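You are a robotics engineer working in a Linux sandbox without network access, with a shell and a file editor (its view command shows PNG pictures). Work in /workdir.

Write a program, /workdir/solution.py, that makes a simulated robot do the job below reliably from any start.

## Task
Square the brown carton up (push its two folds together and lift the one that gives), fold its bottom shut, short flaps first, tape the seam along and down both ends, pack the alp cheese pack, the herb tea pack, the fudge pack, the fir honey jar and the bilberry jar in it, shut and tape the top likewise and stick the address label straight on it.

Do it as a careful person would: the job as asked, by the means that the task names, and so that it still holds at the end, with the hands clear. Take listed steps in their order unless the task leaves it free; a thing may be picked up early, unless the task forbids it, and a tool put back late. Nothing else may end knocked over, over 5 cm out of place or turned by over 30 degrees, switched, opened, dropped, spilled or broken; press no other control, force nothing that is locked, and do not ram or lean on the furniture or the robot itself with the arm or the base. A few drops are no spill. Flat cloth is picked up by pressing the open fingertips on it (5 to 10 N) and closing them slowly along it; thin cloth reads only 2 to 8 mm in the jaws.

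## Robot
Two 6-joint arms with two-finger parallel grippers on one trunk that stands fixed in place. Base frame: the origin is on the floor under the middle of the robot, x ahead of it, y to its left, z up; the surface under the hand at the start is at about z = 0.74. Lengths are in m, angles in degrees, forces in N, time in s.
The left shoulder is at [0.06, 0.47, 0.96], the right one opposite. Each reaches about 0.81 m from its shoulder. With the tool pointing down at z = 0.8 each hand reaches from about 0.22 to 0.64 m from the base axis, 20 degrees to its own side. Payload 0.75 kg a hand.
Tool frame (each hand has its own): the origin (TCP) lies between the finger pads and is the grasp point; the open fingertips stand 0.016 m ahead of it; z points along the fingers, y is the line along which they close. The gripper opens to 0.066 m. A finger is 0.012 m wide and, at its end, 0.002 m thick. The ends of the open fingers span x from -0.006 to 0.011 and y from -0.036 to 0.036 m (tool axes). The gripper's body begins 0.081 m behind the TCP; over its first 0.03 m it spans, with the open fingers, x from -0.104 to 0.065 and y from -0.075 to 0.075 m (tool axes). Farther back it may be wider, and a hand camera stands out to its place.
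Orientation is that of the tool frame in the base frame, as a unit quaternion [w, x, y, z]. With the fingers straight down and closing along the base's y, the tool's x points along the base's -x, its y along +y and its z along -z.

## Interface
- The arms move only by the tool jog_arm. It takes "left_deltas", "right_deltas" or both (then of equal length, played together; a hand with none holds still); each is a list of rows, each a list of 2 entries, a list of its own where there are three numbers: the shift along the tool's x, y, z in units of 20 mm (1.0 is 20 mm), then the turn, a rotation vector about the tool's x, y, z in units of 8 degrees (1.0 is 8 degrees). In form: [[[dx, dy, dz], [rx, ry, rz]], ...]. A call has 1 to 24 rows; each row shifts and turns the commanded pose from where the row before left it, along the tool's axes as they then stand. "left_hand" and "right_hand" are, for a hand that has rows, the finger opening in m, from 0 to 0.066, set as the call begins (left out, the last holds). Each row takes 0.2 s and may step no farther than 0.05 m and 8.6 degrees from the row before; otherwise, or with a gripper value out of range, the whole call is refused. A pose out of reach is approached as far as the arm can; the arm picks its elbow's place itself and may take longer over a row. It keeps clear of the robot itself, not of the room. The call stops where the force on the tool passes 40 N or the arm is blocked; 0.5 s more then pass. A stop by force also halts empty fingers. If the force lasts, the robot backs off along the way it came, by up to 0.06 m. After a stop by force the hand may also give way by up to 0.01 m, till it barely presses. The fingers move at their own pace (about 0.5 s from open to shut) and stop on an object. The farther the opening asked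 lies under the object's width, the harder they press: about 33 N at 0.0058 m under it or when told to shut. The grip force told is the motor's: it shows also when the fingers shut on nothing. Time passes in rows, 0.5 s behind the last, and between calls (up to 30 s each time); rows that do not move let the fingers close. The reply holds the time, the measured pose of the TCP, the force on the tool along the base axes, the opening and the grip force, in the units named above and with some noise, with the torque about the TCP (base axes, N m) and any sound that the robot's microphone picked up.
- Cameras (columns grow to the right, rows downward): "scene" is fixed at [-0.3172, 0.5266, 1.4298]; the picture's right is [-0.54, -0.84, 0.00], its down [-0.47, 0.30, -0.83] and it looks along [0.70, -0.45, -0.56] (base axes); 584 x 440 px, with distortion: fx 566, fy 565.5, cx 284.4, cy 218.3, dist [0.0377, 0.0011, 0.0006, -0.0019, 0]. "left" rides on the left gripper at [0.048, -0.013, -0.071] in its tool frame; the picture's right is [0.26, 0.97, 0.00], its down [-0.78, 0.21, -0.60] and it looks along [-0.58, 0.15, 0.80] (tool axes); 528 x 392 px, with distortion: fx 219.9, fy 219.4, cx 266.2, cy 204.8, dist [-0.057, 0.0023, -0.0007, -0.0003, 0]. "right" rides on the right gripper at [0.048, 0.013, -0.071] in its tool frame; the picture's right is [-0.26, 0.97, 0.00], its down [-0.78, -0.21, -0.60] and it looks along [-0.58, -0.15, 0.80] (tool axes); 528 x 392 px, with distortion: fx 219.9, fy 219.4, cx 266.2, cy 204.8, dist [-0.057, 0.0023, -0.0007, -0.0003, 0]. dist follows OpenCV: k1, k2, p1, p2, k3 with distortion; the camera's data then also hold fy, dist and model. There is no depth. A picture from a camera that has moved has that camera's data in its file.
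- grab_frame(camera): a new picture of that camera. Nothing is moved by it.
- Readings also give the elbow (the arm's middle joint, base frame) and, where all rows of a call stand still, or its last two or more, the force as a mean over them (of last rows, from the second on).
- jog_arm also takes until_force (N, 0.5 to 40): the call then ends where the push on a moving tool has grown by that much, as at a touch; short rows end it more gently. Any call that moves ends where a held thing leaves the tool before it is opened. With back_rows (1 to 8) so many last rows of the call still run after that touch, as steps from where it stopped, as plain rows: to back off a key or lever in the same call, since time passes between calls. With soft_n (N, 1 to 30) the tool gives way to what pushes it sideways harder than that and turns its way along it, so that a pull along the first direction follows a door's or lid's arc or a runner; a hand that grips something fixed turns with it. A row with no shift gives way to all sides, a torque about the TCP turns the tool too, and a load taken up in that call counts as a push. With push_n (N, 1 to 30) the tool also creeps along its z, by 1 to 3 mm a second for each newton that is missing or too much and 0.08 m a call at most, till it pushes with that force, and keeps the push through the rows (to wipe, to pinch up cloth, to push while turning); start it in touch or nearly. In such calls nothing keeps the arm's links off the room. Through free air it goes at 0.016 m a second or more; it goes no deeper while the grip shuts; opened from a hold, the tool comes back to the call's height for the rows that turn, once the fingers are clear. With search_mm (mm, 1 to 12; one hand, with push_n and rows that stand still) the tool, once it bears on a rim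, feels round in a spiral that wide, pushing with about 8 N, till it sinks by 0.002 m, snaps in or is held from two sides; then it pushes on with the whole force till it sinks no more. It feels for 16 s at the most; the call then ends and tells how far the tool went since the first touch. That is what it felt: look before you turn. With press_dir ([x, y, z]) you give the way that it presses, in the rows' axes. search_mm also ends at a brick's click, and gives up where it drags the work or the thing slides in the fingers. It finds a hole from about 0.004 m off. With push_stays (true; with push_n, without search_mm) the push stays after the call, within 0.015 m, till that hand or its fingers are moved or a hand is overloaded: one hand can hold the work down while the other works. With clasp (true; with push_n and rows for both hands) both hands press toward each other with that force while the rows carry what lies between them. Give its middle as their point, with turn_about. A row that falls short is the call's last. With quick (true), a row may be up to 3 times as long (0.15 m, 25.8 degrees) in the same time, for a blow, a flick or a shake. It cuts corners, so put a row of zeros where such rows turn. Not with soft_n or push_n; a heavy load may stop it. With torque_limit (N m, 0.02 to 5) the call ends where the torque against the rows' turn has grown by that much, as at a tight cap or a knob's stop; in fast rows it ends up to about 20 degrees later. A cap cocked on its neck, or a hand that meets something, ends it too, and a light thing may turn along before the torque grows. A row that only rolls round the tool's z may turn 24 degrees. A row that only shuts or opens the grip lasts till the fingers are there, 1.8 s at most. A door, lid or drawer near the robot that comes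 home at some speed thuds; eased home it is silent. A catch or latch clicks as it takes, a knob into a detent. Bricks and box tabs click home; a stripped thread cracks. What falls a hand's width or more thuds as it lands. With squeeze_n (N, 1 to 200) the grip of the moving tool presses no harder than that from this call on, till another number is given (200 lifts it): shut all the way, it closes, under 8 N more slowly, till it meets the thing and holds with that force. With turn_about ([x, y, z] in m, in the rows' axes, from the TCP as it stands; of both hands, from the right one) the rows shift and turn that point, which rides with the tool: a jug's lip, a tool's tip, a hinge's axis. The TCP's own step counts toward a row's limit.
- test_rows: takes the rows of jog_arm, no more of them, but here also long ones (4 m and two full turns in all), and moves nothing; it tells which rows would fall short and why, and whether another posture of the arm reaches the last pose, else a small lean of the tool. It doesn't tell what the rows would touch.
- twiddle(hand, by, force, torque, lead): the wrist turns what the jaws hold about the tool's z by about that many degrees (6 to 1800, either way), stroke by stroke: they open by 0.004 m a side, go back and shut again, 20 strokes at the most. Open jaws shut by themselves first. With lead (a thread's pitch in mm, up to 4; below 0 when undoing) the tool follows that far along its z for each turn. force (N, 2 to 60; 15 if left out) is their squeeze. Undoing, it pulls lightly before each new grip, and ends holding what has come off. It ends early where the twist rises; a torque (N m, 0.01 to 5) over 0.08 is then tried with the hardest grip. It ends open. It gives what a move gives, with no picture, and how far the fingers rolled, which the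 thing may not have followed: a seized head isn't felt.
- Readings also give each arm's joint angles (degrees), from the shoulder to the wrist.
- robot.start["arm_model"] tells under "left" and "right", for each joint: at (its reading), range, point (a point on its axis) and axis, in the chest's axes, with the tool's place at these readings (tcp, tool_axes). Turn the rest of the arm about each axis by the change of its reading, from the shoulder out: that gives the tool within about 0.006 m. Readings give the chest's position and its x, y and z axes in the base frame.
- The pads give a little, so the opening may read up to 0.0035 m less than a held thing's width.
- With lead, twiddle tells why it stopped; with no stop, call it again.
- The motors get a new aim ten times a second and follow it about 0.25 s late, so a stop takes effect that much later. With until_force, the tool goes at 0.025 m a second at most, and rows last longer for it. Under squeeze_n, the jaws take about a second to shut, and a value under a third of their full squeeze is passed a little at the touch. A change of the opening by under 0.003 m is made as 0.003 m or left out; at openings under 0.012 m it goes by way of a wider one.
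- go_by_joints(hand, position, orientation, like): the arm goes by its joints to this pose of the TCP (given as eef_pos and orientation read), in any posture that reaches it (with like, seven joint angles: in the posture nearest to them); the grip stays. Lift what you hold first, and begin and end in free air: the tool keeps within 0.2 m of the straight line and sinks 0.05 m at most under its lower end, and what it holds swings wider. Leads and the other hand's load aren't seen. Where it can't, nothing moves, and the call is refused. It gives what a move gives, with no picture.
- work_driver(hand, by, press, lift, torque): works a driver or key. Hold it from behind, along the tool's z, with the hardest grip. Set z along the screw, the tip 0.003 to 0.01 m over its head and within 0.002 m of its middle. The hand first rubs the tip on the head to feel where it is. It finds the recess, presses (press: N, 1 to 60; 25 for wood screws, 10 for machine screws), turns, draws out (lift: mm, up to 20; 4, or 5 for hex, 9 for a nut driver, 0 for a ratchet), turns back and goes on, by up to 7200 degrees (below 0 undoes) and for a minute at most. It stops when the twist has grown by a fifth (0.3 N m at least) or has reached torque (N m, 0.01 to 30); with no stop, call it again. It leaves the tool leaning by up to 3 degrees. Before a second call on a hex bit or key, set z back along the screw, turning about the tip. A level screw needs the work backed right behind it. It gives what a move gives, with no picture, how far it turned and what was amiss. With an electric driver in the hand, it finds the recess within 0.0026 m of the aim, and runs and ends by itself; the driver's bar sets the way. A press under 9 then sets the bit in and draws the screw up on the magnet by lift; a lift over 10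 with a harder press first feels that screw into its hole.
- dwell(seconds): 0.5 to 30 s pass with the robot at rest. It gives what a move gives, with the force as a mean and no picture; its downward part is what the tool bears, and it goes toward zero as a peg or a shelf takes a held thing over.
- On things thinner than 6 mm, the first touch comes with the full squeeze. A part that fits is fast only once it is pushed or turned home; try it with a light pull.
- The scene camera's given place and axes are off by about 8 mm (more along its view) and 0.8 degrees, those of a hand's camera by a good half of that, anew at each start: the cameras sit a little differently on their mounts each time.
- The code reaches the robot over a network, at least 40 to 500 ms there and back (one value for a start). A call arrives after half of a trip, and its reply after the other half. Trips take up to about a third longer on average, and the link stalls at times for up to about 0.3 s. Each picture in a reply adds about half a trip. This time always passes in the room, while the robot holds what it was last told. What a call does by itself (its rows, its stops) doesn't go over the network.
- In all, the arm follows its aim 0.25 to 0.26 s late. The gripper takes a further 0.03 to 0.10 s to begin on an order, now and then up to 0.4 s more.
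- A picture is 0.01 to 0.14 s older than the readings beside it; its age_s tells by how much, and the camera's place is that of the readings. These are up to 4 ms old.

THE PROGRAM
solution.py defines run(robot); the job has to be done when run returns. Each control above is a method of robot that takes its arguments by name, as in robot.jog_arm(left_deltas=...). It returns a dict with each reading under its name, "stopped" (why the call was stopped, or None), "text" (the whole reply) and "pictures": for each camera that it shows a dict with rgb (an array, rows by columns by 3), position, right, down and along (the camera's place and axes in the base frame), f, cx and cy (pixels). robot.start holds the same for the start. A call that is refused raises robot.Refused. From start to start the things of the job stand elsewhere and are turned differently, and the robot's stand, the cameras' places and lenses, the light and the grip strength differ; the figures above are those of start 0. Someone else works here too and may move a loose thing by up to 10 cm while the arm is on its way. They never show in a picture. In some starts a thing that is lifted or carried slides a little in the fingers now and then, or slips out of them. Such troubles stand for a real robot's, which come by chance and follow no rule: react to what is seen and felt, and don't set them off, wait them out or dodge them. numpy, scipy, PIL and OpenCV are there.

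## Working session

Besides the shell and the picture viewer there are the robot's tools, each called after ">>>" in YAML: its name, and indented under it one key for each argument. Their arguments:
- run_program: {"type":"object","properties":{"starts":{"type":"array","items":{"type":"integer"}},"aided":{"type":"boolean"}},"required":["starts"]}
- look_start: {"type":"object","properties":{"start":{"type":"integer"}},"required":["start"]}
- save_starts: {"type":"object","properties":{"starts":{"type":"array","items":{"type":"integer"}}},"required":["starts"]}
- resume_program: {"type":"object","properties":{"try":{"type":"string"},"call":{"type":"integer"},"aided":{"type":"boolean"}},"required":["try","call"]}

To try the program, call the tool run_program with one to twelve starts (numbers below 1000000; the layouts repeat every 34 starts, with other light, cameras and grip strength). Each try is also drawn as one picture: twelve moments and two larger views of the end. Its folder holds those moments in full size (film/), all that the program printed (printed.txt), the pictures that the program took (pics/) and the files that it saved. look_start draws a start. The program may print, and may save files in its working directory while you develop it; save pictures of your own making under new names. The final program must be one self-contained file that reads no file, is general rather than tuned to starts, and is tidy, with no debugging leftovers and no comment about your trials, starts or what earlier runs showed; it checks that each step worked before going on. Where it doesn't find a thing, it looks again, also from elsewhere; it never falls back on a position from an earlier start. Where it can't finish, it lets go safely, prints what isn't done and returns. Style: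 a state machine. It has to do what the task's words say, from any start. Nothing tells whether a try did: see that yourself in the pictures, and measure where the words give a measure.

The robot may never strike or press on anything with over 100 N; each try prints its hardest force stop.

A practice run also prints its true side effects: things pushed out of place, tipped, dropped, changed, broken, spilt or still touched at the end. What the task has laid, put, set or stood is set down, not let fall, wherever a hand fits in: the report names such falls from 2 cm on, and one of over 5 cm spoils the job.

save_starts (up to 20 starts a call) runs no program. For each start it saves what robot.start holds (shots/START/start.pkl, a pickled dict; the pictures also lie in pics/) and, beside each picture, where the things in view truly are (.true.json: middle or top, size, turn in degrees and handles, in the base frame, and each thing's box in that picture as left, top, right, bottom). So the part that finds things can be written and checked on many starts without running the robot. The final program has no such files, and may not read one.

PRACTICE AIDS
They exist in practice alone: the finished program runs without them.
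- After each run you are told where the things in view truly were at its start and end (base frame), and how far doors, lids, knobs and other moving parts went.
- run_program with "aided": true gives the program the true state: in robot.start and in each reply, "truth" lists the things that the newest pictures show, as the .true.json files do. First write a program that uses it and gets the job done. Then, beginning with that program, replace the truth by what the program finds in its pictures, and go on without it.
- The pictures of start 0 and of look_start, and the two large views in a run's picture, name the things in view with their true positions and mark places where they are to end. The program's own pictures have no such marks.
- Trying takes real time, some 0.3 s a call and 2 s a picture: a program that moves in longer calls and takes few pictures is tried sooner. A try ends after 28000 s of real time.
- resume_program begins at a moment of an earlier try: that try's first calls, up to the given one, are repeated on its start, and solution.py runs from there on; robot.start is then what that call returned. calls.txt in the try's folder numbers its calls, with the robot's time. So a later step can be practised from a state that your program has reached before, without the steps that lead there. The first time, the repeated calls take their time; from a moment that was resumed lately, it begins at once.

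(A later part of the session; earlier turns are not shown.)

```bash
cd /workdir; cat src/p0_base.py src/p1_arm.py
```

```text
"""Sets up a carton, packs it, tapes it shut and labels it, with two arms and their cameras.

Lengths are in m, angles in degrees, forces in N. Poses are 4 x 4 matrices in the base frame.
"""
import itertools
from collections import Counter
from contextlib import suppress
from dataclasses import dataclass, field, replace

import cv2
import numpy as np
from scipy.ndimage import map_coordinates
from scipy.spatial.transform import Rotation

X, Y, Z = np.eye(3)
TABLE = 0.74


class Trouble(Exception):
    """A step did not go as it should."""


# ---------------------------------------------------------------- geometry

def vec(*values):
    return np.array(values, float)


def unit(v):
    return v / np.linalg.norm(v, axis=-1, keepdims=True)


def sin(degrees):
    return np.sin(np.radians(degrees))


def cos(degrees):
    return np.cos(np.radians(degrees))


def wrap(degrees, period=360):
    return (degrees + period / 2) % period - period / 2


def azimuth(v):
    return np.degrees(np.arctan2(v[..., 1], v[..., 0]))


def heading(degrees):
    return vec(cos(degrees), sin(degrees), 0)


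def spin(axis, degrees):
    """The rotation about an axis, or one for each of several angles."""
    return Rotation.from_rotvec(np.multiply.outer(np.radians(degrees), unit(axis))).as_matrix()


def rotation(rotation_vector):
    return Rotation.from_rotvec(rotation_vector, degrees=True).as_matrix()


def turn_between(a, b):
    """The rotation vector from pose a to pose b, in the axes of a."""
    relative = np.swapaxes(a[..., :3, :3], -1, -2) @ b[..., :3, :3]
    return Rotation.from_matrix(relative).as_rotvec(degrees=True)


def axes_from(z, y):
    """Axes with the given z, and y as near to the given one as it can be."""
    z = unit(z)
    y = unit(y - z * (y @ z))
    return np.column_stack([np.cross(y, z), y, z])


def pose(position=(0, 0, 0), axes=np.eye(3)):
    matrix = np.zeros(np.shape(axes)[:-2] + (4, 4))
    matrix[..., :3, :3], matrix[..., :3, 3], matrix[..., 3, 3] = axes, position, 1
    return matrix


def shifted(frame, shift):
    return pose(shift) @ frame


def carry(frame, points):
    """Points given in a frame, in that frame's parent."""
    return np.asarray(points, float) @ frame[:3, :3].T + frame[:3, 3]


def within(frame, points):
    """Points given in a frame's parent, in that frame."""
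    return (np.asarray(points, float) - frame[:3, 3]) @ frame[:3, :3]


def between(a, b, shares):
    """The poses at these shares of the straight way from a to b."""
    shares = np.asarray(shares, float)[:, None]
    return pose(a[:3, 3] + shares * (b[:3, 3] - a[:3, 3]), a[:3, :3] @ rotation(shares * turn_between(a, b)))


@dataclass
class Block:
    """A cuboid that the arms have to keep clear of."""
    frame: np.ndarray
    half: np.ndarray

    @classmethod
    def spanning(cls, low, high, frame=np.eye(4)):
        low, high = vec(*low), vec(*high)
        return cls(frame @ pose((low + high) / 2), (high - low) / 2)

    def distance(self, points):
        beyond = np.abs(within(self.frame, points)) - self.half
        return np.linalg.norm(np.maximum(beyond, 0), axis=-1) + np.minimum(beyond.max(-1), 0)


# ---------------------------------------------------------------- the arms

UPPER_ARM, FOREARM, HAND, ELBOW_BEND = 0.30594, 0.3, 0.2, 11.31
WRIST_REACH = 0.601
# The wrist stays bent to one side, because rows can't pass through its straight position.
JOINT_LOW = vec(-168, -98, 8, -168, 10, -168)
JOINT_HIGH = vec(168, 66, 172, 168, 121, 168)
JOINT_LEVER = np.radians(vec(0.5, 0.5, 0.4, 0.2, 0.2, 0.12))
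JOINT_FRICTION = vec(0.1, 0.95, 0.48, 0.15, 0.15, 0.1)
JOINT_STIFFNESS = vec(160, 170, 150, 70, 45, 6)
FINGERTIP = 0.016
OPEN = 0.066
DOWN = axes_from(-Z, Y)
FINGER_RINGS = vec(0.001, 0.011, 0.023, 0.038, 0.055, 0.075)
TIP_BALLS = 12
HAND_BALLS = np.array([(0, y, -0.092, 0.02) for y in (-0.058, -0.03, 0, 0.03, 0.058)]
                      + [(0.05, y, -0.086, 0.017) for y in (-0.012, 0.012)]
                      + [(-0.082, 0, -0.12, 0.03), (-0.04, 0, -0.125, 0.026)]
                      + [(0, 0, z, 0.036) for z in (-0.128, -0.165, -0.2)])
NO_LOAD = np.zeros((0, 4))
ROBOT_BLOCKS = [Block.spanning((-0.3, -0.64, 0.6), (0.18, 0.64, 0.83)),
                Block.spanning((-0.26, -0.06, 0.8), (-0.14, 0.06, 1.8))]


def at_tip(point, axes):
    """The tool pose with the fingertips at a point."""
    return pose(point - FINGERTIP * axes[:, 2], axes)


def leaning(degrees, toward):
    """Tool axes, pointing down but for a lean toward an azimuth, the jaws closing in the plane of the lean."""
    return spin(Z, toward + 90) @ spin(X, degrees) @ DOWN


def rolled(frame):
    """The same grip with the two fingers swapped."""
    return frame @ pose(axes=spin(Z, 180))


class Arm:
    """One arm: its kinematics, its shape and what it was last told."""

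    def __init__(self, name):
        self.name = name
        self.mirror = -1 if name == "left" else 1
        self.shoulder = vec(0.06, -0.47 * self.mirror, 0.96)
        self.offsets = np.zeros(6)      # true joint angles less their readings
        self.read = np.zeros(6)         # the joint angles that the motors report
        self.aim = np.zeros(6)          # the true joint angles wanted
        self.sent = np.zeros(6)         # the command that is to bring them about
        self.drift = np.zeros(6)        # the way that each joint last moved
        self.push = np.zeros(3)         # the force that the hand is to exert
        self.push_point = FINGERTIP * Z
        self.gap = OPEN
        self.hold()

    def hold(self, frame=pose(axes=DOWN), balls=NO_LOAD, weight=0.0, max_tilt=120):
        """Notes what the hand holds: its frame in the tool's, balls round it, its weight and how far its z may tip."""
        self.load = np.c_[carry(frame, balls[:, :3]), balls[:, 3]]
        self.weight, self.upward, self.max_tilt = weight, frame[:3, 2], max_tilt

    def chain(self, q):
        """The elbow, the wrist, and the axes of the base, the forearm and the tool."""
        base = spin(Z, self.mirror * q[..., 0])
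        elbow = self.shoulder + UPPER_ARM * (base @ spin(Y, q[..., 1] + ELBOW_BEND))[..., 2]
        fore = base @ spin(Y, q[..., 1] + q[..., 2])
        tool = fore @ spin(Z, self.mirror * q[..., 3]) @ spin(Y, q[..., 4]) @ spin(Z, self.mirror * q[..., 5])
        return elbow, elbow + FOREARM * fore[..., 2], base, fore, tool

    def tool(self, q):
        _, wrist, _, _, axes = self.chain(q)
        return pose(wrist + HAND * axes[..., 2], axes)

    def joints(self, frames):
        """Joint angles for tool poses, and how far inside its range the arm stays (degrees or mm)."""
        frames = np.asarray(frames)
        span = frames[..., :3, 3] - HAND * frames[..., :3, 2] - self.shoulder
        reach = np.linalg.norm(span, axis=-1)
        fold = np.degrees(np.arccos(np.clip(
            (reach ** 2 - UPPER_ARM ** 2 - FOREARM ** 2) / (2 * UPPER_ARM * FOREARM), -1, 1)))
        upper = np.degrees(np.arccos(span[..., 2] / reach)
                           - np.arctan2(FOREARM * sin(fold), UPPER_ARM + FOREARM * cos(fold)))
        m = np.swapaxes(spin(Z, azimuth(span)) @ spin(Y, upper + fold), -1, -2) @ frames[..., :3, :3]
        q = np.stack([self.mirror * azimuth(span), upper - ELBOW_BEND, fold + ELBOW_BEND,
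                      self.mirror * azimuth(m[..., :, 2]), np.degrees(np.arccos(np.clip(m[..., 2, 2], -1, 1))),
                      self.mirror * np.degrees(np.arctan2(m[..., 2, 1], -m[..., 2, 0]))], -1)
        return q, np.minimum(np.minimum(q - JOINT_LOW, JOINT_HIGH - q).min(-1), 1000 * (WRIST_REACH - reach))

    def give(self, q, force):
        """How far the joints yield when the hand exerts a force."""
        elbow, wrist, base, fore, tool = self.chain(q)
        point = wrist + tool @ (HAND * Z + self.push_point)
        axes = [self.mirror * Z, base[:, 1], base[:, 1], self.mirror * fore[:, 2],
                (fore @ spin(Z, self.mirror * q[3]))[:, 1], self.mirror * tool[:, 2]]
        pivots = np.array([self.shoulder, self.shoulder, elbow, wrist, wrist, wrist])
        return np.degrees(np.cross(axes, point - pivots) @ force / JOINT_STIFFNESS)

    def hand_balls(self, gap, load):
        """Balls (x, y, z, radius) that fill the hand and its load, in the tool frame, fingertips first."""
        radius = np.minimum(0.001 + 0.195 * FINGER_RINGS, 0.012)
        width = np.minimum(0.006 + 0.39 * FINGER_RINGS, 0.03) - radius
        fingers = [(a * w, b * (gap / 2 + r), FINGERTIP - d, r)
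                   for d, r, w in zip(FINGER_RINGS, radius, width) for a in (-1, 1) for b in (-1, 1)]
        return np.vstack([fingers, HAND_BALLS, load])

    def balls(self, q, gap=None, load=None):
        """Centres and radii of balls that fill the arm, for each row of joint angles. The upper arm's come last."""
        hand = self.hand_balls(self.gap if gap is None else gap, self.load if load is None else load)
        elbow, wrist, _, _, tool = self.chain(np.atleast_2d(q))
        centres = [wrist[:, None] + (hand[:, :3] + HAND * Z) @ np.swapaxes(tool, 1, 2),
                   wrist[:, None] + vec(0.15, 0.3, 0.45, 0.6, 0.8)[:, None] * (elbow - wrist)[:, None],
                   elbow[:, None] + vec(0, 0.25, 0.5, 0.75, 1)[:, None] * (self.shoulder - elbow)[:, None],
                   np.broadcast_to(self.shoulder - 0.08 * Z, (len(tool), 1, 3))]
        return np.concatenate(centres, 1), np.r_[hand[:, 3], [0.038] * 5, 0.055, 0.045, 0.045, 0.045, 0.07, 0.09]

    def apart(self, q, other, gap=None):
        """The room left to the balls of the other arm, for each row of joint angles."""
        centres, radii = self.balls(q, gap)
        distances = np.linalg.norm(centres[:, :, None] - other[0][:, None], axis=-1)
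        return (distances - radii[:, None] - other[1]).min((1, 2)) - 0.008

    def clearance(self, q, blocks, other=None, gap=None, touching=False):
        """The least room round the arm for each row of joint angles.

        other holds the balls of the other arm. With touching, the fingertips and the load don't count.
        """
        centres, radii = self.balls(q, gap)
        moving = np.arange(len(radii) - 6)
        if touching:
            moving = np.r_[TIP_BALLS:len(moving) - 5 - len(self.load), moving[-5:]]
        points, sizes = centres[:, moving], radii[moving]
        room = [(block.distance(points) - sizes).min(1) for block in blocks + ROBOT_BLOCKS]
        room.append((points[..., 2] - TABLE - sizes).min(1))
        own = np.linalg.norm(points[:, :-5, None] - centres[:, None, -5:], axis=-1)
        room.append((own - sizes[:-5, None] - radii[-5:]).min((1, 2)))
        if other is not None:
            room.append(self.apart(q, other, gap))
        return np.min(room, 0)

    @property
    def where(self):
        """The tool's pose as measured."""
        return self.tool(self.read + self.offsets)

    @property
    def target(self):
        return self.tool(self.aim)

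    @property
    def tip(self):
        return carry(self.where, FINGERTIP * Z)


def joint_line(points, spacing):
    """Evenly spaced joint angles along a chain of joint angles, both ends included."""
    points = np.array(points)
    along = np.r_[0, np.cumsum(np.linalg.norm(np.diff(points, axis=0) * JOINT_LEVER, axis=1) + 1e-9)]
    marks = np.linspace(0, along[-1], int(along[-1] / spacing) + 2)
    return np.column_stack([np.interp(marks, along, joint) for joint in points.T])


def find_route(arm, goal, blocks, other, gap):
    """A chain of joint angles from the arm's aim to a goal that keeps clear of everything, or None."""
    ends = np.array([arm.aim, goal])
    end_room = arm.clearance(ends, blocks, other, gap) - 0.003
    rng = np.random.default_rng(0)

    def clear(a, b):
        line = joint_line([a, b], 0.015)
        from_ends = np.linalg.norm((line[:, None] - ends) * JOINT_LEVER, axis=-1)
        wanted = np.minimum((end_room + 0.12 * from_ends).min(1), 0.022)
        return (np.all(arm.tool(line)[:, 2, :3] @ arm.upward > cos(arm.max_tilt))
                and np.all(arm.clearance(line, blocks, other, gap) > wanted))

    def length(chain):
        return np.linalg.norm(np.diff(chain, axis=0) * JOINT_LEVER, axis=1).sum()

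    def shortened(chain):
        for _ in range(60):
            marks = joint_line(chain, 0.03)
            i, j = np.sort(rng.choice(len(marks), 2, replace=False))
            along = np.array([length(chain[:k + 1]) for k in range(len(chain))]) / length(chain) * (len(marks) - 1)
            shorter = np.vstack([chain[along < i], marks[[i, j]], chain[along > j + 1e-6]])
            if length(shorter) < length(chain) - 0.01 and clear(marks[i], marks[j]):
                chain = shorter
        return chain

    if clear(*ends):
        return ends
    trees = [[ends[:1]], [ends[1:]]]
    for k in range(1200):
        grown, opposite = trees[k % 2], trees[1 - k % 2]
        if k < 12:
            sample = arm.joints(shifted(arm.tool(ends[k % 2]), 0.04 * (1 + k // 2) * Z))[0]
        else:
            sample = ends[0] + rng.uniform(-0.2, 1.2, 6) * (ends[1] - ends[0]) + rng.normal(0, 30, 6)
        sample = np.clip(sample, JOINT_LOW + 3, JOINT_HIGH - 3)
        branch = min(grown, key=lambda chain: length([chain[-1], sample]))
        node = branch[-1] + (sample - branch[-1]) * min(1, rng.uniform(0.04, 0.3) / length([branch[-1], sample]))
        if not clear(branch[-1], node):
            continue
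        grown.append(np.vstack([branch, node]))
        for meeting in sorted(opposite, key=lambda chain: length([chain[-1], node]))[:2]:
            if clear(node, meeting[-1]):
                chain = np.vstack([grown[-1], meeting[::-1]])
                return shortened(chain[::-1] if k % 2 else chain)
    return None


class Body:
    """Moves the two arms and keeps their readings."""

    def __init__(self, robot):
        self.robot = robot
        self.left, self.right = self.arms = Arm("left"), Arm("right")
        self.sounds = []
        self.note(robot.start)
        for arm in self.arms:
            self.adopt(arm)

    def other(self, arm):
        return self.right if arm is self.left else self.left

    def note(self, reply):
        self.reply = reply
        if reply.get("heard"):
            self.sounds.append(str(reply["heard"]))
        for arm in self.arms:
            w, x, y, z = reply[arm.name + "_orientation"]
            frame = pose(reply[arm.name + "_eef_pos"], Rotation.from_quat([x, y, z, w]).as_matrix())
            arm.read = arm.joints(frame)[0]

    @staticmethod
    def adopt(arm):
        """Takes the measured pose as the commanded one, as the robot does after a stop."""
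        arm.sent, arm.aim = arm.read.copy(), arm.read + arm.offsets
        arm.drift, arm.push = np.zeros(6), np.zeros(3)

    def opening(self, arm):
        return self.reply[arm.name + "_finger_gap"]

    def force(self, arm):
        return vec(*self.reply[arm.name + "_contact_force"])

    def play(self, tracks, rest=1, push=None, gaps=None, **options):
        """Follows rows of joint angles, leading the soft joints by their friction and by the push wanted."""
        count = len(next(iter(tracks.values())))
        states = {}
        for arm, track in tracks.items():
            force = vec(*(push or {}).get(arm, arm.push))
            aim, drift, rows = arm.aim, arm.drift, [np.r_[arm.sent, arm.aim, arm.drift, arm.push]]
            for k, q in enumerate(track, 1):
                now = arm.push + (force - arm.push) * k / count
                drift, aim = np.clip(drift + (q - aim) / 0.15, -1, 1), q
                rows.append(np.r_[q - arm.offsets + JOINT_FRICTION * drift + arm.give(q, now + arm.weight * Z), q, drift, now])
            states[arm] = np.array(rows)
        parts = np.ones(count)
        for arm, rows in states.items():
            frames = arm.tool(rows[:, :6])
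            parts = np.maximum.reduce([parts, np.linalg.norm(np.diff(frames[:, :3, 3], axis=0), axis=1) / 0.042,
                                       np.linalg.norm(turn_between(frames[:-1], frames[1:]), axis=1) / 7.8])
        marks = np.r_[0, np.concatenate([k + np.arange(1, n + 1) / n for k, n in enumerate(np.ceil(parts))]),
                      [count] * rest]
        for arm, rows in states.items():
            states[arm] = np.column_stack([np.interp(marks, np.arange(count + 1), column) for column in rows.T])
        for arm, gap in (gaps or {}).items():
            options[arm.name + "_hand"] = arm.gap = float(gap)
        for first in range(0, len(marks) - 1, 24):
            self.send({arm: rows[first:first + 25] for arm, rows in states.items()}, options)

    def send(self, states, options):
        deltas = {}
        for arm, rows in states.items():
            frames = arm.tool(rows[:, :6])
            shifts = np.einsum("nij,ni->nj", frames[:-1, :3, :3], np.diff(frames[:, :3, 3], axis=0))
            turns = turn_between(frames[:-1], frames[1:])
            deltas[arm.name + "_deltas"] = np.stack([shifts / 0.02, turns / 8], 1).tolist()
            arm.sent, arm.aim, arm.drift, arm.push = np.split(rows[-1], [6, 12, 18])
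        self.note(self.robot.jog_arm(**deltas, **options))
        short = any("out of reach" in key for key in self.reply)
        if short or self.reply["stopped"]:
            for arm in states:
                self.adopt(arm)
            raise Trouble("a pose was out of reach" if short else f"the arm stopped: {self.reply['stopped']}")

    def move(self, ways, step=0.025, turn=6.0, rows=1, **options):
        """Goes in straight lines through one or more tool poses for each arm, the arms in step."""
        ways = {arm: np.concatenate([[arm.target], np.reshape(way, (-1, 4, 4))]) for arm, way in ways.items()}
        counts = rows
        for way in ways.values():
            counts = np.maximum(counts, np.maximum(np.linalg.norm(np.diff(way[:, :3, 3], axis=0), axis=1) / step,
                                                   np.linalg.norm(turn_between(way[:-1], way[1:]), axis=1) / turn))
        counts = np.ceil(counts - 1e-6)
        tracks = {}
        for arm, way in ways.items():
            frames = np.concatenate([between(a, b, np.arange(1, n + 1) / n) for a, b, n in zip(way, way[1:], counts)])
            tracks[arm], margins = arm.joints(frames)
            jumps = np.abs(np.diff(np.vstack([arm.aim, tracks[arm]]), axis=0))
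            if margins.min() < min(-3, arm.joints(way[0])[1] - 1) or jumps.max() > 60:
                raise Trouble(f"the {arm.name} arm can't follow its way")
        self.play(tracks, **options)

    def stay(self, *arms, **options):
        self.move({arm: arm.target for arm in arms}, **options)

    def grip(self, arm, gap, **options):
        self.stay(arm, gaps={arm: gap}, rest=4, **options)

    def feel(self, directions, limit, stride=0.004):
        """Moves hands on till each meets something, and leaves them just touching. Tells how far each went."""
        def resistance(arm):
            return (1500 * (arm.target - arm.where)[:3, 3] - self.force(arm)) @ directions[arm]

        starts = {arm: arm.target for arm in directions}
        idle = {arm: np.clip(resistance(arm), 0, 7) for arm in directions}
        for _ in range(int(limit / stride) + 3):
            free = [arm for arm in directions if resistance(arm) < idle[arm] + 12]
            if not free:
                break
            self.move({arm: shifted(arm.target, stride * directions[arm]) for arm in free})
        else:
            raise Trouble("a hand did not meet what it felt for")
        gone = {arm: ((arm.where - starts[arm])[:3, 3] @ way) * way for arm, way in directions.items()}
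        self.move({arm: shifted(starts[arm], gone[arm]) for arm in directions}, rest=0)
        return gone

    def settle(self, *arms):
        """In free air, learns how far each arm sags under its command, to make up for it from now on."""
        for arm in arms:
            arm.sent = arm.sent + 0.7 * np.clip(arm.read + arm.offsets - arm.aim, -3, 3)

    def trim(self, *arms, tolerance=0.0015):
        """In free air, moves the hands on till they are measured where they were told to go."""
        for _ in range(2):
            goals = {arm: arm.target for arm in arms if np.linalg.norm(
                carry(arm.where, arm.push_point) - carry(arm.target, arm.push_point)) > tolerance}
            for arm in goals:
                error = np.clip(arm.read + arm.offsets - arm.aim, -4, 4)
                arm.aim, arm.sent = arm.aim + error, arm.sent + error
            if goals:
                self.move(goals, rest=1)

    def travel(self, goals, blocks, gaps=None):
        """Takes the arms to tool poses (or joint angles) by routes that keep clear of the blocks and each other."""
        goals = {arm: goal if goal.ndim == 1 else arm.joints(goal)[0] for arm, goal in goals.items()}
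        gaps = gaps or {}
        if any(arm.joints(arm.tool(q))[1] < -3 or q[2] < 16 for arm, q in goals.items()):
            raise Trouble("a goal is out of reach")
        for order in itertools.permutations(goals):
            routes, standing = {}, {arm: arm.aim for arm in self.arms}
            for arm in order:
                other = self.other(arm)
                route = find_route(arm, goals[arm], blocks, other.balls(standing[other]), gaps.get(arm))
                if route is None:
                    break
                routes[arm], standing[arm] = route, goals[arm]
            else:
                break
        else:
            raise Trouble("no clear route")
        lines = {arm: joint_line(route, 0.035) for arm, route in routes.items()}
        count = max(map(len, lines.values()))
        even = {arm: line[np.minimum(np.arange(count), len(line) - 1)] for arm, line in lines.items()}
        together = len(even) == 1 or self.left.apart(even[self.left], self.right.balls(even[self.right])).min() > 0.025
        for batch in [even] if together else [{arm: line} for arm, line in lines.items()]:
            self.play({arm: line[1:] for arm, line in batch.items()}, rest=2,
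                      push={arm: np.zeros(3) for arm in batch}, gaps={arm: gaps[arm] for arm in batch if arm in gaps})
            self.settle(*batch)
```

```bash
cd /workdir; cat src/p2_eye.py
```

```text
# ---------------------------------------------------------------- seeing

# Colours as ranges of log(R/G), log(B/G) and log(G), each measured from the colour of the table.
COLOURS = {
    "table": ((-0.1, -0.1, -1.5), (0.11, 0.1, 0.8)),
    "card": ((0.3, -2.5, -1.6), (1.25, 0.05, 1.2)),
    "yellow": ((0.12, -3, -1.2), (0.6, -0.3, 1.5)),
    "red": ((0.52, -0.16, -2), (3, 0.5, 1)),
    "orange": ((0.53, -3, -2), (3, -0.17, 1)),
    "green": ((-1, -1, -1.5), (0.1, -0.08, 1)),
    "white": ((0.1, 0, 0.08), (0.42, 0.45, 2)),
}


class Camera:
    def __init__(self, name, arm=None):
        self.name, self.arm = name, arm
        self.correction = np.zeros(6)       # how it sits off its given place: a shift and a rotation vector
        self.table_colour = np.zeros(3)


def nudge(error):
    return pose(error[:3], rotation(error[3:]))


class View:
    """An undistorted picture, where it was taken from, and which parts of it the arms hide."""

    def __init__(self, camera, picture, arms, gaps):
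        self.camera = camera
        self.focus = vec(picture["f"], picture.get("fy", picture["f"]))
        self.centre = vec(picture["cx"], picture["cy"])
        matrix = np.eye(3)
        matrix[[0, 1], [0, 1]], matrix[:2, 2] = self.focus, self.centre
        self.rgb = cv2.undistort(np.ascontiguousarray(picture["rgb"]), matrix, vec(*picture.get("dist", [0] * 5)))
        self.mount = pose(picture["position"], Rotation.from_matrix(
            np.column_stack([picture["right"], picture["down"], picture["along"]])).as_matrix())
        if camera.arm:
            self.read = camera.arm.read
            self.mount = np.linalg.inv(camera.arm.tool(self.read)) @ self.mount
        hidden = cv2.dilate((self.rgb.max(2) == 0).astype(np.uint8), np.ones((3, 3)))
        for arm, gap in zip(arms, gaps):
            self.blank_out(hidden, arm, gap)
        self.open = (hidden == 0).astype(np.float32)
        self.maps = {}

    def blank_out(self, hidden, arm, gap):
        if arm is self.camera.arm:
            for side in (-1, 1):
                outline = [(a * width, side * (gap / 2 + y), z) for z, width, thick in FINGER_OUTLINE
                           for a in (-1, 1) for y in (-0.003, thick)]
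                local = within(self.mount, outline)
                local[:, 2] = np.maximum(local[:, 2], 0.004)
                cv2.fillConvexPoly(hidden, cv2.convexHull(self.pixels(local).astype(np.int32)), 1)
            return
        centres, radii = arm.balls(arm.read + arm.offsets, gap, NO_LOAD)
        for point, radius in zip(within(self.frame(), centres[0]), radii + 0.012):
            if point[2] > 0.03:
                size = self.focus[0] * radius * np.linalg.norm(point) / point[2] ** 2
                cv2.circle(hidden, self.pixels(point).astype(int).tolist(), int(min(size, 300)), 1, -1)

    def frame(self, offsets=None, correction=None):
        camera = self.camera
        placed = self.mount @ nudge(camera.correction if correction is None else correction)
        if camera.arm:
            return camera.arm.tool(self.read + (camera.arm.offsets if offsets is None else offsets)) @ placed
        return placed

    def pixels(self, local):
        return local[..., :2] / np.maximum(local[..., 2:], 1e-3) * self.focus + self.centre

    def rays(self, pixels):
        return np.column_stack([(pixels - self.centre) / self.focus, np.ones(len(pixels))])

    @staticmethod
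    def sample(image, pixels):
        return map_coordinates(image, [pixels[..., 1], pixels[..., 0]], order=1)

    def tones(self):
        logs = np.log(cv2.GaussianBlur(self.rgb.astype(np.float32), (0, 0), 0.7) + 4)
        red, green, blue = np.moveaxis(logs, 2, 0)
        return np.dstack([red - green, blue - green, green]) - self.camera.table_colour.astype(np.float32)

    def likeness(self, colour):
        """How well each pixel fits a named colour, from 0 to 1."""
        if colour == "anything" and colour not in self.maps:
            self.maps[colour] = cv2.morphologyEx(1 - self.likeness("table"), cv2.MORPH_CLOSE, np.ones((5, 5)))
        if colour not in self.maps:
            low, high = np.array(COLOURS[colour], np.float32)
            tones = self.tones()
            inside = np.minimum(tones - low, high - tones) / np.array([0.12, 0.12, 0.3], np.float32)
            self.maps[colour] = np.clip(inside.min(2) + 0.5, 0, 1)
        return self.maps[colour]

    def seen(self, colour, points):
        """The likeness at points in the room, and whether each of them is in plain view."""
        local = within(self.frame(), points)
        pixels = self.pixels(local)
        return self.sample(self.likeness(colour), pixels), (self.sample(self.open, pixels) > 0.9) & (local[..., 2] > 0.03)


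FINGER_OUTLINE = [(0.019, 0.011, 0.005), (-0.04, 0.032, 0.028), (-0.058, 0.034, 0.03)]


def balance(camera, views):
    """Learns the colour of the table in a camera's pictures, against which all other colours are judged."""
    camera.table_colour = np.zeros(3)
    tones = np.concatenate([view.tones()[view.open > 0][::7] for view in views if view.camera is camera])
    camera.table_colour = np.median(tones[(tones[:, 0] + tones[:, 1] < -0.28) & (tones[:, 2] > 3.7)], 0)


# A shape is an array of parallelograms, each given by a corner and the two sides that leave it.

def placed(frame, shape):
    moved = shape @ frame[:3, :3].T
    moved[:, 0] += frame[:3, 3]
    return moved


def plate(low, high):
    """A level rectangle at the height of high."""
    return np.array([[(low[0], low[1], high[2]), (high[0] - low[0], 0, 0), (0, high[1] - low[1], 0)]], float)


def cuboid(low, high):
    low, sides = vec(*low), np.diag(vec(*high) - low)
    return np.array([(low + far * sides[k], sides[k - 1], sides[k - 2]) for k in range(3) for far in (0, 1)])


def disc(x, y, z, radius):
    rim = np.array([(x, y, z) + radius * 1.013 * heading(a) for a in np.arange(17) * 22.5])
    return np.array([(rim[k], rim[k + 1] - rim[k], rim[k + 9] - rim[k]) for k in range(8)])


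def cylinder(radius, low, high):
    rim = np.array([radius * 1.013 * heading(a) + low * Z for a in np.arange(17) * 22.5])
    return np.concatenate([disc(0, 0, high, radius), [(a, b - a, (high - low) * Z) for a, b in zip(rim, rim[1:])]])


def first_hit(shape, rays):
    """The depth at which each ray from the origin first meets a shape."""
    corner, a, b = shape[:, 0], shape[:, 1], shape[:, 2]
    normal = np.cross(a, b)
    scale = (normal * normal).sum(1, keepdims=True)
    depth = (corner * normal).sum(1) / (rays @ normal.T + 1e-15)
    hit = depth > 0
    for dual in np.cross(b, normal) / scale, np.cross(normal, a) / scale:
        hit &= np.abs(depth * (rays @ dual.T) - (corner * dual).sum(1) - 0.5) <= 0.5
    return np.where(hit, depth, np.inf).min(1)


def rim_marks(shape, spacing):
    """Marks along the sides of all faces: the face, and the weights of its corner and sides for place and way."""
    faces, places, ways = [], [], []
    for face, sides in enumerate(np.linalg.norm(shape[:, 1:], axis=2)):
        for k, far in itertools.product((0, 1), (0, 1)):
            count = int(sides[k] / spacing) + 1
            weights = np.ones((count, 3))
            weights[:, 1 + k], weights[:, 2 - k] = (np.arange(count) + 0.5) / count, far
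            faces += [face] * count
            places.append(weights)
            ways += [np.eye(3)[1 + k]] * count
    return np.array(faces), np.vstack(places), np.array(ways)


def edges_in_sight(view, frame, shape, marks, hiders=(), creases=False):
    """The marks on a shape's outline (and creases): their numbers, their places before the camera, their
    outward normals in the picture, and which of them are on the outline."""
    faces, places, ways = marks
    shape = placed(np.linalg.inv(frame), shape)
    local = np.einsum("nk,nkj->nj", places, shape[faces])
    pixels = view.pixels(local)
    way = view.pixels(local + 0.001 * unit(np.einsum("nk,nkj->nj", ways, shape[faces]))) - pixels
    index = np.flatnonzero((local[:, 2] > 0.04)
                           & (np.linalg.norm(way, axis=1) > 0.0003 * view.focus[0] / np.abs(local[:, 2])))
    depth, pixels, normals = local[index, 2], pixels[index], unit(way[index])[:, ::-1] * (1, -1)
    ahead, behind = (np.isfinite(first_hit(shape, view.rays(pixels + k * normals))) for k in (0.7, -0.7))
    normals[ahead] *= -1
    outline = ahead != behind
    keep = outline & np.isinf(first_hit(shape, view.rays(pixels + 3.5 * normals)))
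    if creases:
        keep |= ahead & behind & (first_hit(shape, view.rays(pixels)) > depth - 0.008)
    if len(hiders):
        nearer = [first_hit(placed(np.linalg.inv(frame), hiders), view.rays(pixels + k * normals)) for k in (-3, 3)]
        keep &= np.minimum(*nearer) > depth
    return index[keep], local[index[keep]], normals[keep], outline[keep]


def outline_score(views, colour, shape, shifts):
    """For each of several shifts of a shape, how well the colour lies inside its outline and not outside."""
    score = 0
    for view in views:
        frame = view.frame()
        _, local, normals, _ = edges_in_sight(view, frame, shape, rim_marks(shape, 0.025))
        points, outward = carry(frame, local) + shifts[:, None], normals @ frame[:3, :2].T
        (inner, inner_clear), (outer, outer_clear) = (view.seen(colour, points + k * outward) for k in (-0.012, 0.012))
        score = score + ((1.3 * inner - outer - 0.3) * inner_clear * outer_clear).sum(1)
    return score


def brightness_steps(view, shape, marks):
    """How much the brightness changes, as a logarithm, at each of the marks in plain view."""
    _, local, normals, _ = edges_in_sight(view, view.frame(), shape, marks, creases=True)
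    lines = view.pixels(local)[:, None] + np.arange(-3, 4)[:, None] * normals[:, None]
    levels = view.sample(np.log(view.rgb.sum(2) + 30.0), lines)[(view.sample(view.open, lines) > 0.9).all(1)]
    return np.abs(levels[:, 2:] - levels[:, :-2]).max(1, initial=0)


def find_edges(view, frame, shape, marks, colour, reach, hiders, creases):
    """Pairs the marks in view with edges in a picture.

    Returns their numbers, their normals, how far out each one's edge lies, the trust in that, and which are outline.
    """
    index, local, normals, outline = edges_in_sight(view, frame, shape, marks, hiders, creases)
    keep = view.sample(view.open, view.pixels(local)) > 0.9
    index, depth, pixels, normals, outline = (a[keep] for a in (index, local[:, 2], view.pixels(local), normals, outline))
    if not len(index):
        return index, normals, np.zeros(0), np.zeros(0), outline
    span = int(np.clip(reach * view.focus[0] / np.median(depth), 3, 45))
    steps = np.arange(-span - 3, span + 4)
    lines = pixels[:, None] + steps[:, None] * normals[:, None]
    like, clear = view.sample(view.likeness(colour), lines), view.sample(view.open, lines) > 0.9
    rgb = np.stack([view.sample(view.rgb[..., k].astype(np.float32), lines) for k in range(3)], -1) + 10
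    slope = np.linalg.norm(rgb[:, 2:] - rgb[:, :-2], axis=2) / np.linalg.norm(rgb[:, 1:-1], axis=2)
    inner, outer = (like[:, :-6] + like[:, 1:-5]) / 2, (like[:, 5:-1] + like[:, 6:]) / 2
    strength = np.minimum(slope[:, 2:-2] / 0.15, 1)
    trust = np.where(outline[:, None], np.maximum(inner - outer, 0) * np.sqrt(strength), 0.6 * strength * inner * outer)
    trust *= clear[:, :-6] & clear[:, 6:] & (slope[:, 2:-2] >= np.maximum(slope[:, 1:-3], slope[:, 3:-1]))
    best = np.argmax(trust * (1 - 0.5 * (steps[3:-3] / span) ** 2) * (1 + slope[:, 2:-2]), 1)
    rows = np.arange(len(index))
    before, peak, after = (slope[rows, best + k] for k in (1, 2, 3))
    offsets = steps[best + 3] + np.clip(0.5 * (after - before) / (2 * peak - before - after + 1e-6), -0.5, 0.5)
    return index, normals, offsets, np.where(trust[rows, best] > 0.25, trust[rows, best], 0), outline


@dataclass
class Fit:
    values: np.ndarray
    spread: np.ndarray      # the standard deviation of each value
    support: float          # the share of the outline in view that lies on an edge
    marks: int              # how many marks of the outline are in view


SLACK = vec(0.002, 0.002, 0.002, 0.35, 0.35, 0.35)


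def fit(views, model, colour, start, spread, reach=0.03, spacing=0.008, hiders=(), creases=False, place=None):
    """Finds the values for which the shape model(values) best matches the edges in some views.

    start and spread are what is known beforehand, and reach is how far off the shape may be at first.
    place(view, values) gives the cameras' poses where those are sought too. Each view may also slip a little.
    """
    values, spread = vec(*start), vec(*spread)
    slips = np.zeros((len(views), 6))
    marks = faces, places, _ = rim_marks(model(values), spacing)
    for span in np.r_[np.geomspace(reach, 0.003, 3 + int(reach / 0.008)), 0.003]:
        trials = values + np.vstack([np.zeros(len(values)), np.diag(spread * 0.01)])
        shapes = np.array([model(trial) for trial in trials])
        stiffness, pull = np.eye(len(values)), (start - values) / spread
        found, outline_marks, updates = 0, 0, []
        for view, slip in zip(views, slips):
            frames = np.array([place(view, trial) for trial in trials] if place else [view.frame()]) @ nudge(slip)
            index, normals, offsets, trust, outline = find_edges(view, frames[0], shapes[0], marks, colour, span,
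                                                                 hiders, creases and span < 0.012)
            points = np.einsum("nk,tnkj->tnj", places[index], shapes[:, faces[index]])
            local = (points - frames[:, None, :3, 3]) @ frames[:, :3, :3]
            local = np.concatenate([local, [within(nudge(step), local[0]) for step in np.diag(SLACK * 0.01)]])
            pixels = view.pixels(local)
            slopes = ((pixels[1:] - pixels[0]) * normals).sum(2) / 0.01
            tolerance = np.maximum(0.4 * span * view.focus[0] / local[0, :, 2], 0.8)
            weights = trust / (1 + (offsets / tolerance) ** 2) ** 2 / (2 * tolerance ** 2)
            normal, right = (slopes * weights) @ slopes.T, (slopes * weights) @ offsets
            own = np.linalg.inv(normal[-6:, -6:] + np.eye(6))
            coupling, own_pull = normal[:-6, -6:], right[-6:] - slip / SLACK
            stiffness += normal[:-6, :-6] - coupling @ own @ coupling.T
            pull += right[:-6] - coupling @ own @ own_pull
            updates.append((own, coupling, own_pull))
            found += (outline & (trust > 0) & (np.abs(offsets) < 2)).sum()
            outline_marks += outline.sum()
        step = np.linalg.solve(stiffness, pull)
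        values = values + step * spread
        slips += [own @ (own_pull - step @ coupling) * SLACK for own, coupling, own_pull in updates]
    return Fit(values, np.sqrt(np.diag(np.linalg.inv(stiffness))) * spread, found / (outline_marks + 10), outline_marks)


CELL = 0.005
GRID = np.stack(np.meshgrid(np.arange(0.05, 0.86, CELL), np.arange(-0.8, 0.8, CELL), 0, indexing="ij"), -1)[:, :, 0]
EVERYWHERE = np.ones(GRID.shape[:2], bool)


def plan_view(views, colour, height, region=EVERYWHERE):
    """The likeness to a colour over cells of a level grid, as all views that see each cell agree on it."""
    points = GRID[region] + height * Z
    total, count = 0, 0
    for view in views:
        like, clear = view.seen(colour, points)
        weight = clear * unit(points - view.frame()[:3, 3])[:, 2] ** 4
        total, count = total + weight * like, count + weight
    plan = np.zeros(region.shape, np.float32)
    plan[region] = total / (count + 0.02)
    return plan


def spot(views, colour, outline, shape, yaws, border, region=EVERYWHERE):
    """Where a shape's footprint best covers a colour with none of it around: x, y, yaw and a score up to 1."""
    corners = shape[:, None, 0] + vec((0, 0), (1, 0), (1, 1), (0, 1)) @ shape[:, 1:]
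    size = int((np.linalg.norm(corners[..., :2], axis=-1).max() + border) / CELL) + 1
    cells = cv2.dilate(np.uint8(region), np.ones((2 * size + 1,) * 2)) > 0
    tinted, solid = (plan_view(views, name, TABLE + shape[:, 0, 2].max(), cells) for name in (colour, outline))
    like = np.minimum(cv2.dilate(tinted, np.ones((5, 5))), solid)
    best = np.zeros(4)
    for yaw in yaws:
        inside = np.zeros((2 * size + 1,) * 2, np.uint8)
        for face in (corners @ spin(Z, yaw).T)[..., 1::-1] / CELL + size:
            cv2.fillConvexPoly(inside, np.round(face).astype(np.int32), 1)
        around = cv2.dilate(inside, np.ones((3, 3)), iterations=int(border / CELL)) - inside
        kernel = (inside / inside.sum() - around / around.sum()).astype(np.float32)
        score = cv2.filter2D(like, -1, kernel, borderType=cv2.BORDER_CONSTANT) * region
        cell = np.unravel_index(score.argmax(), score.shape)
        if score[cell] > best[3]:
            best = vec(*GRID[cell][:2], yaw, score[cell])
    return best


def on_table(x, y, yaw):
    return pose((x, y, TABLE), spin(Z, yaw))
```

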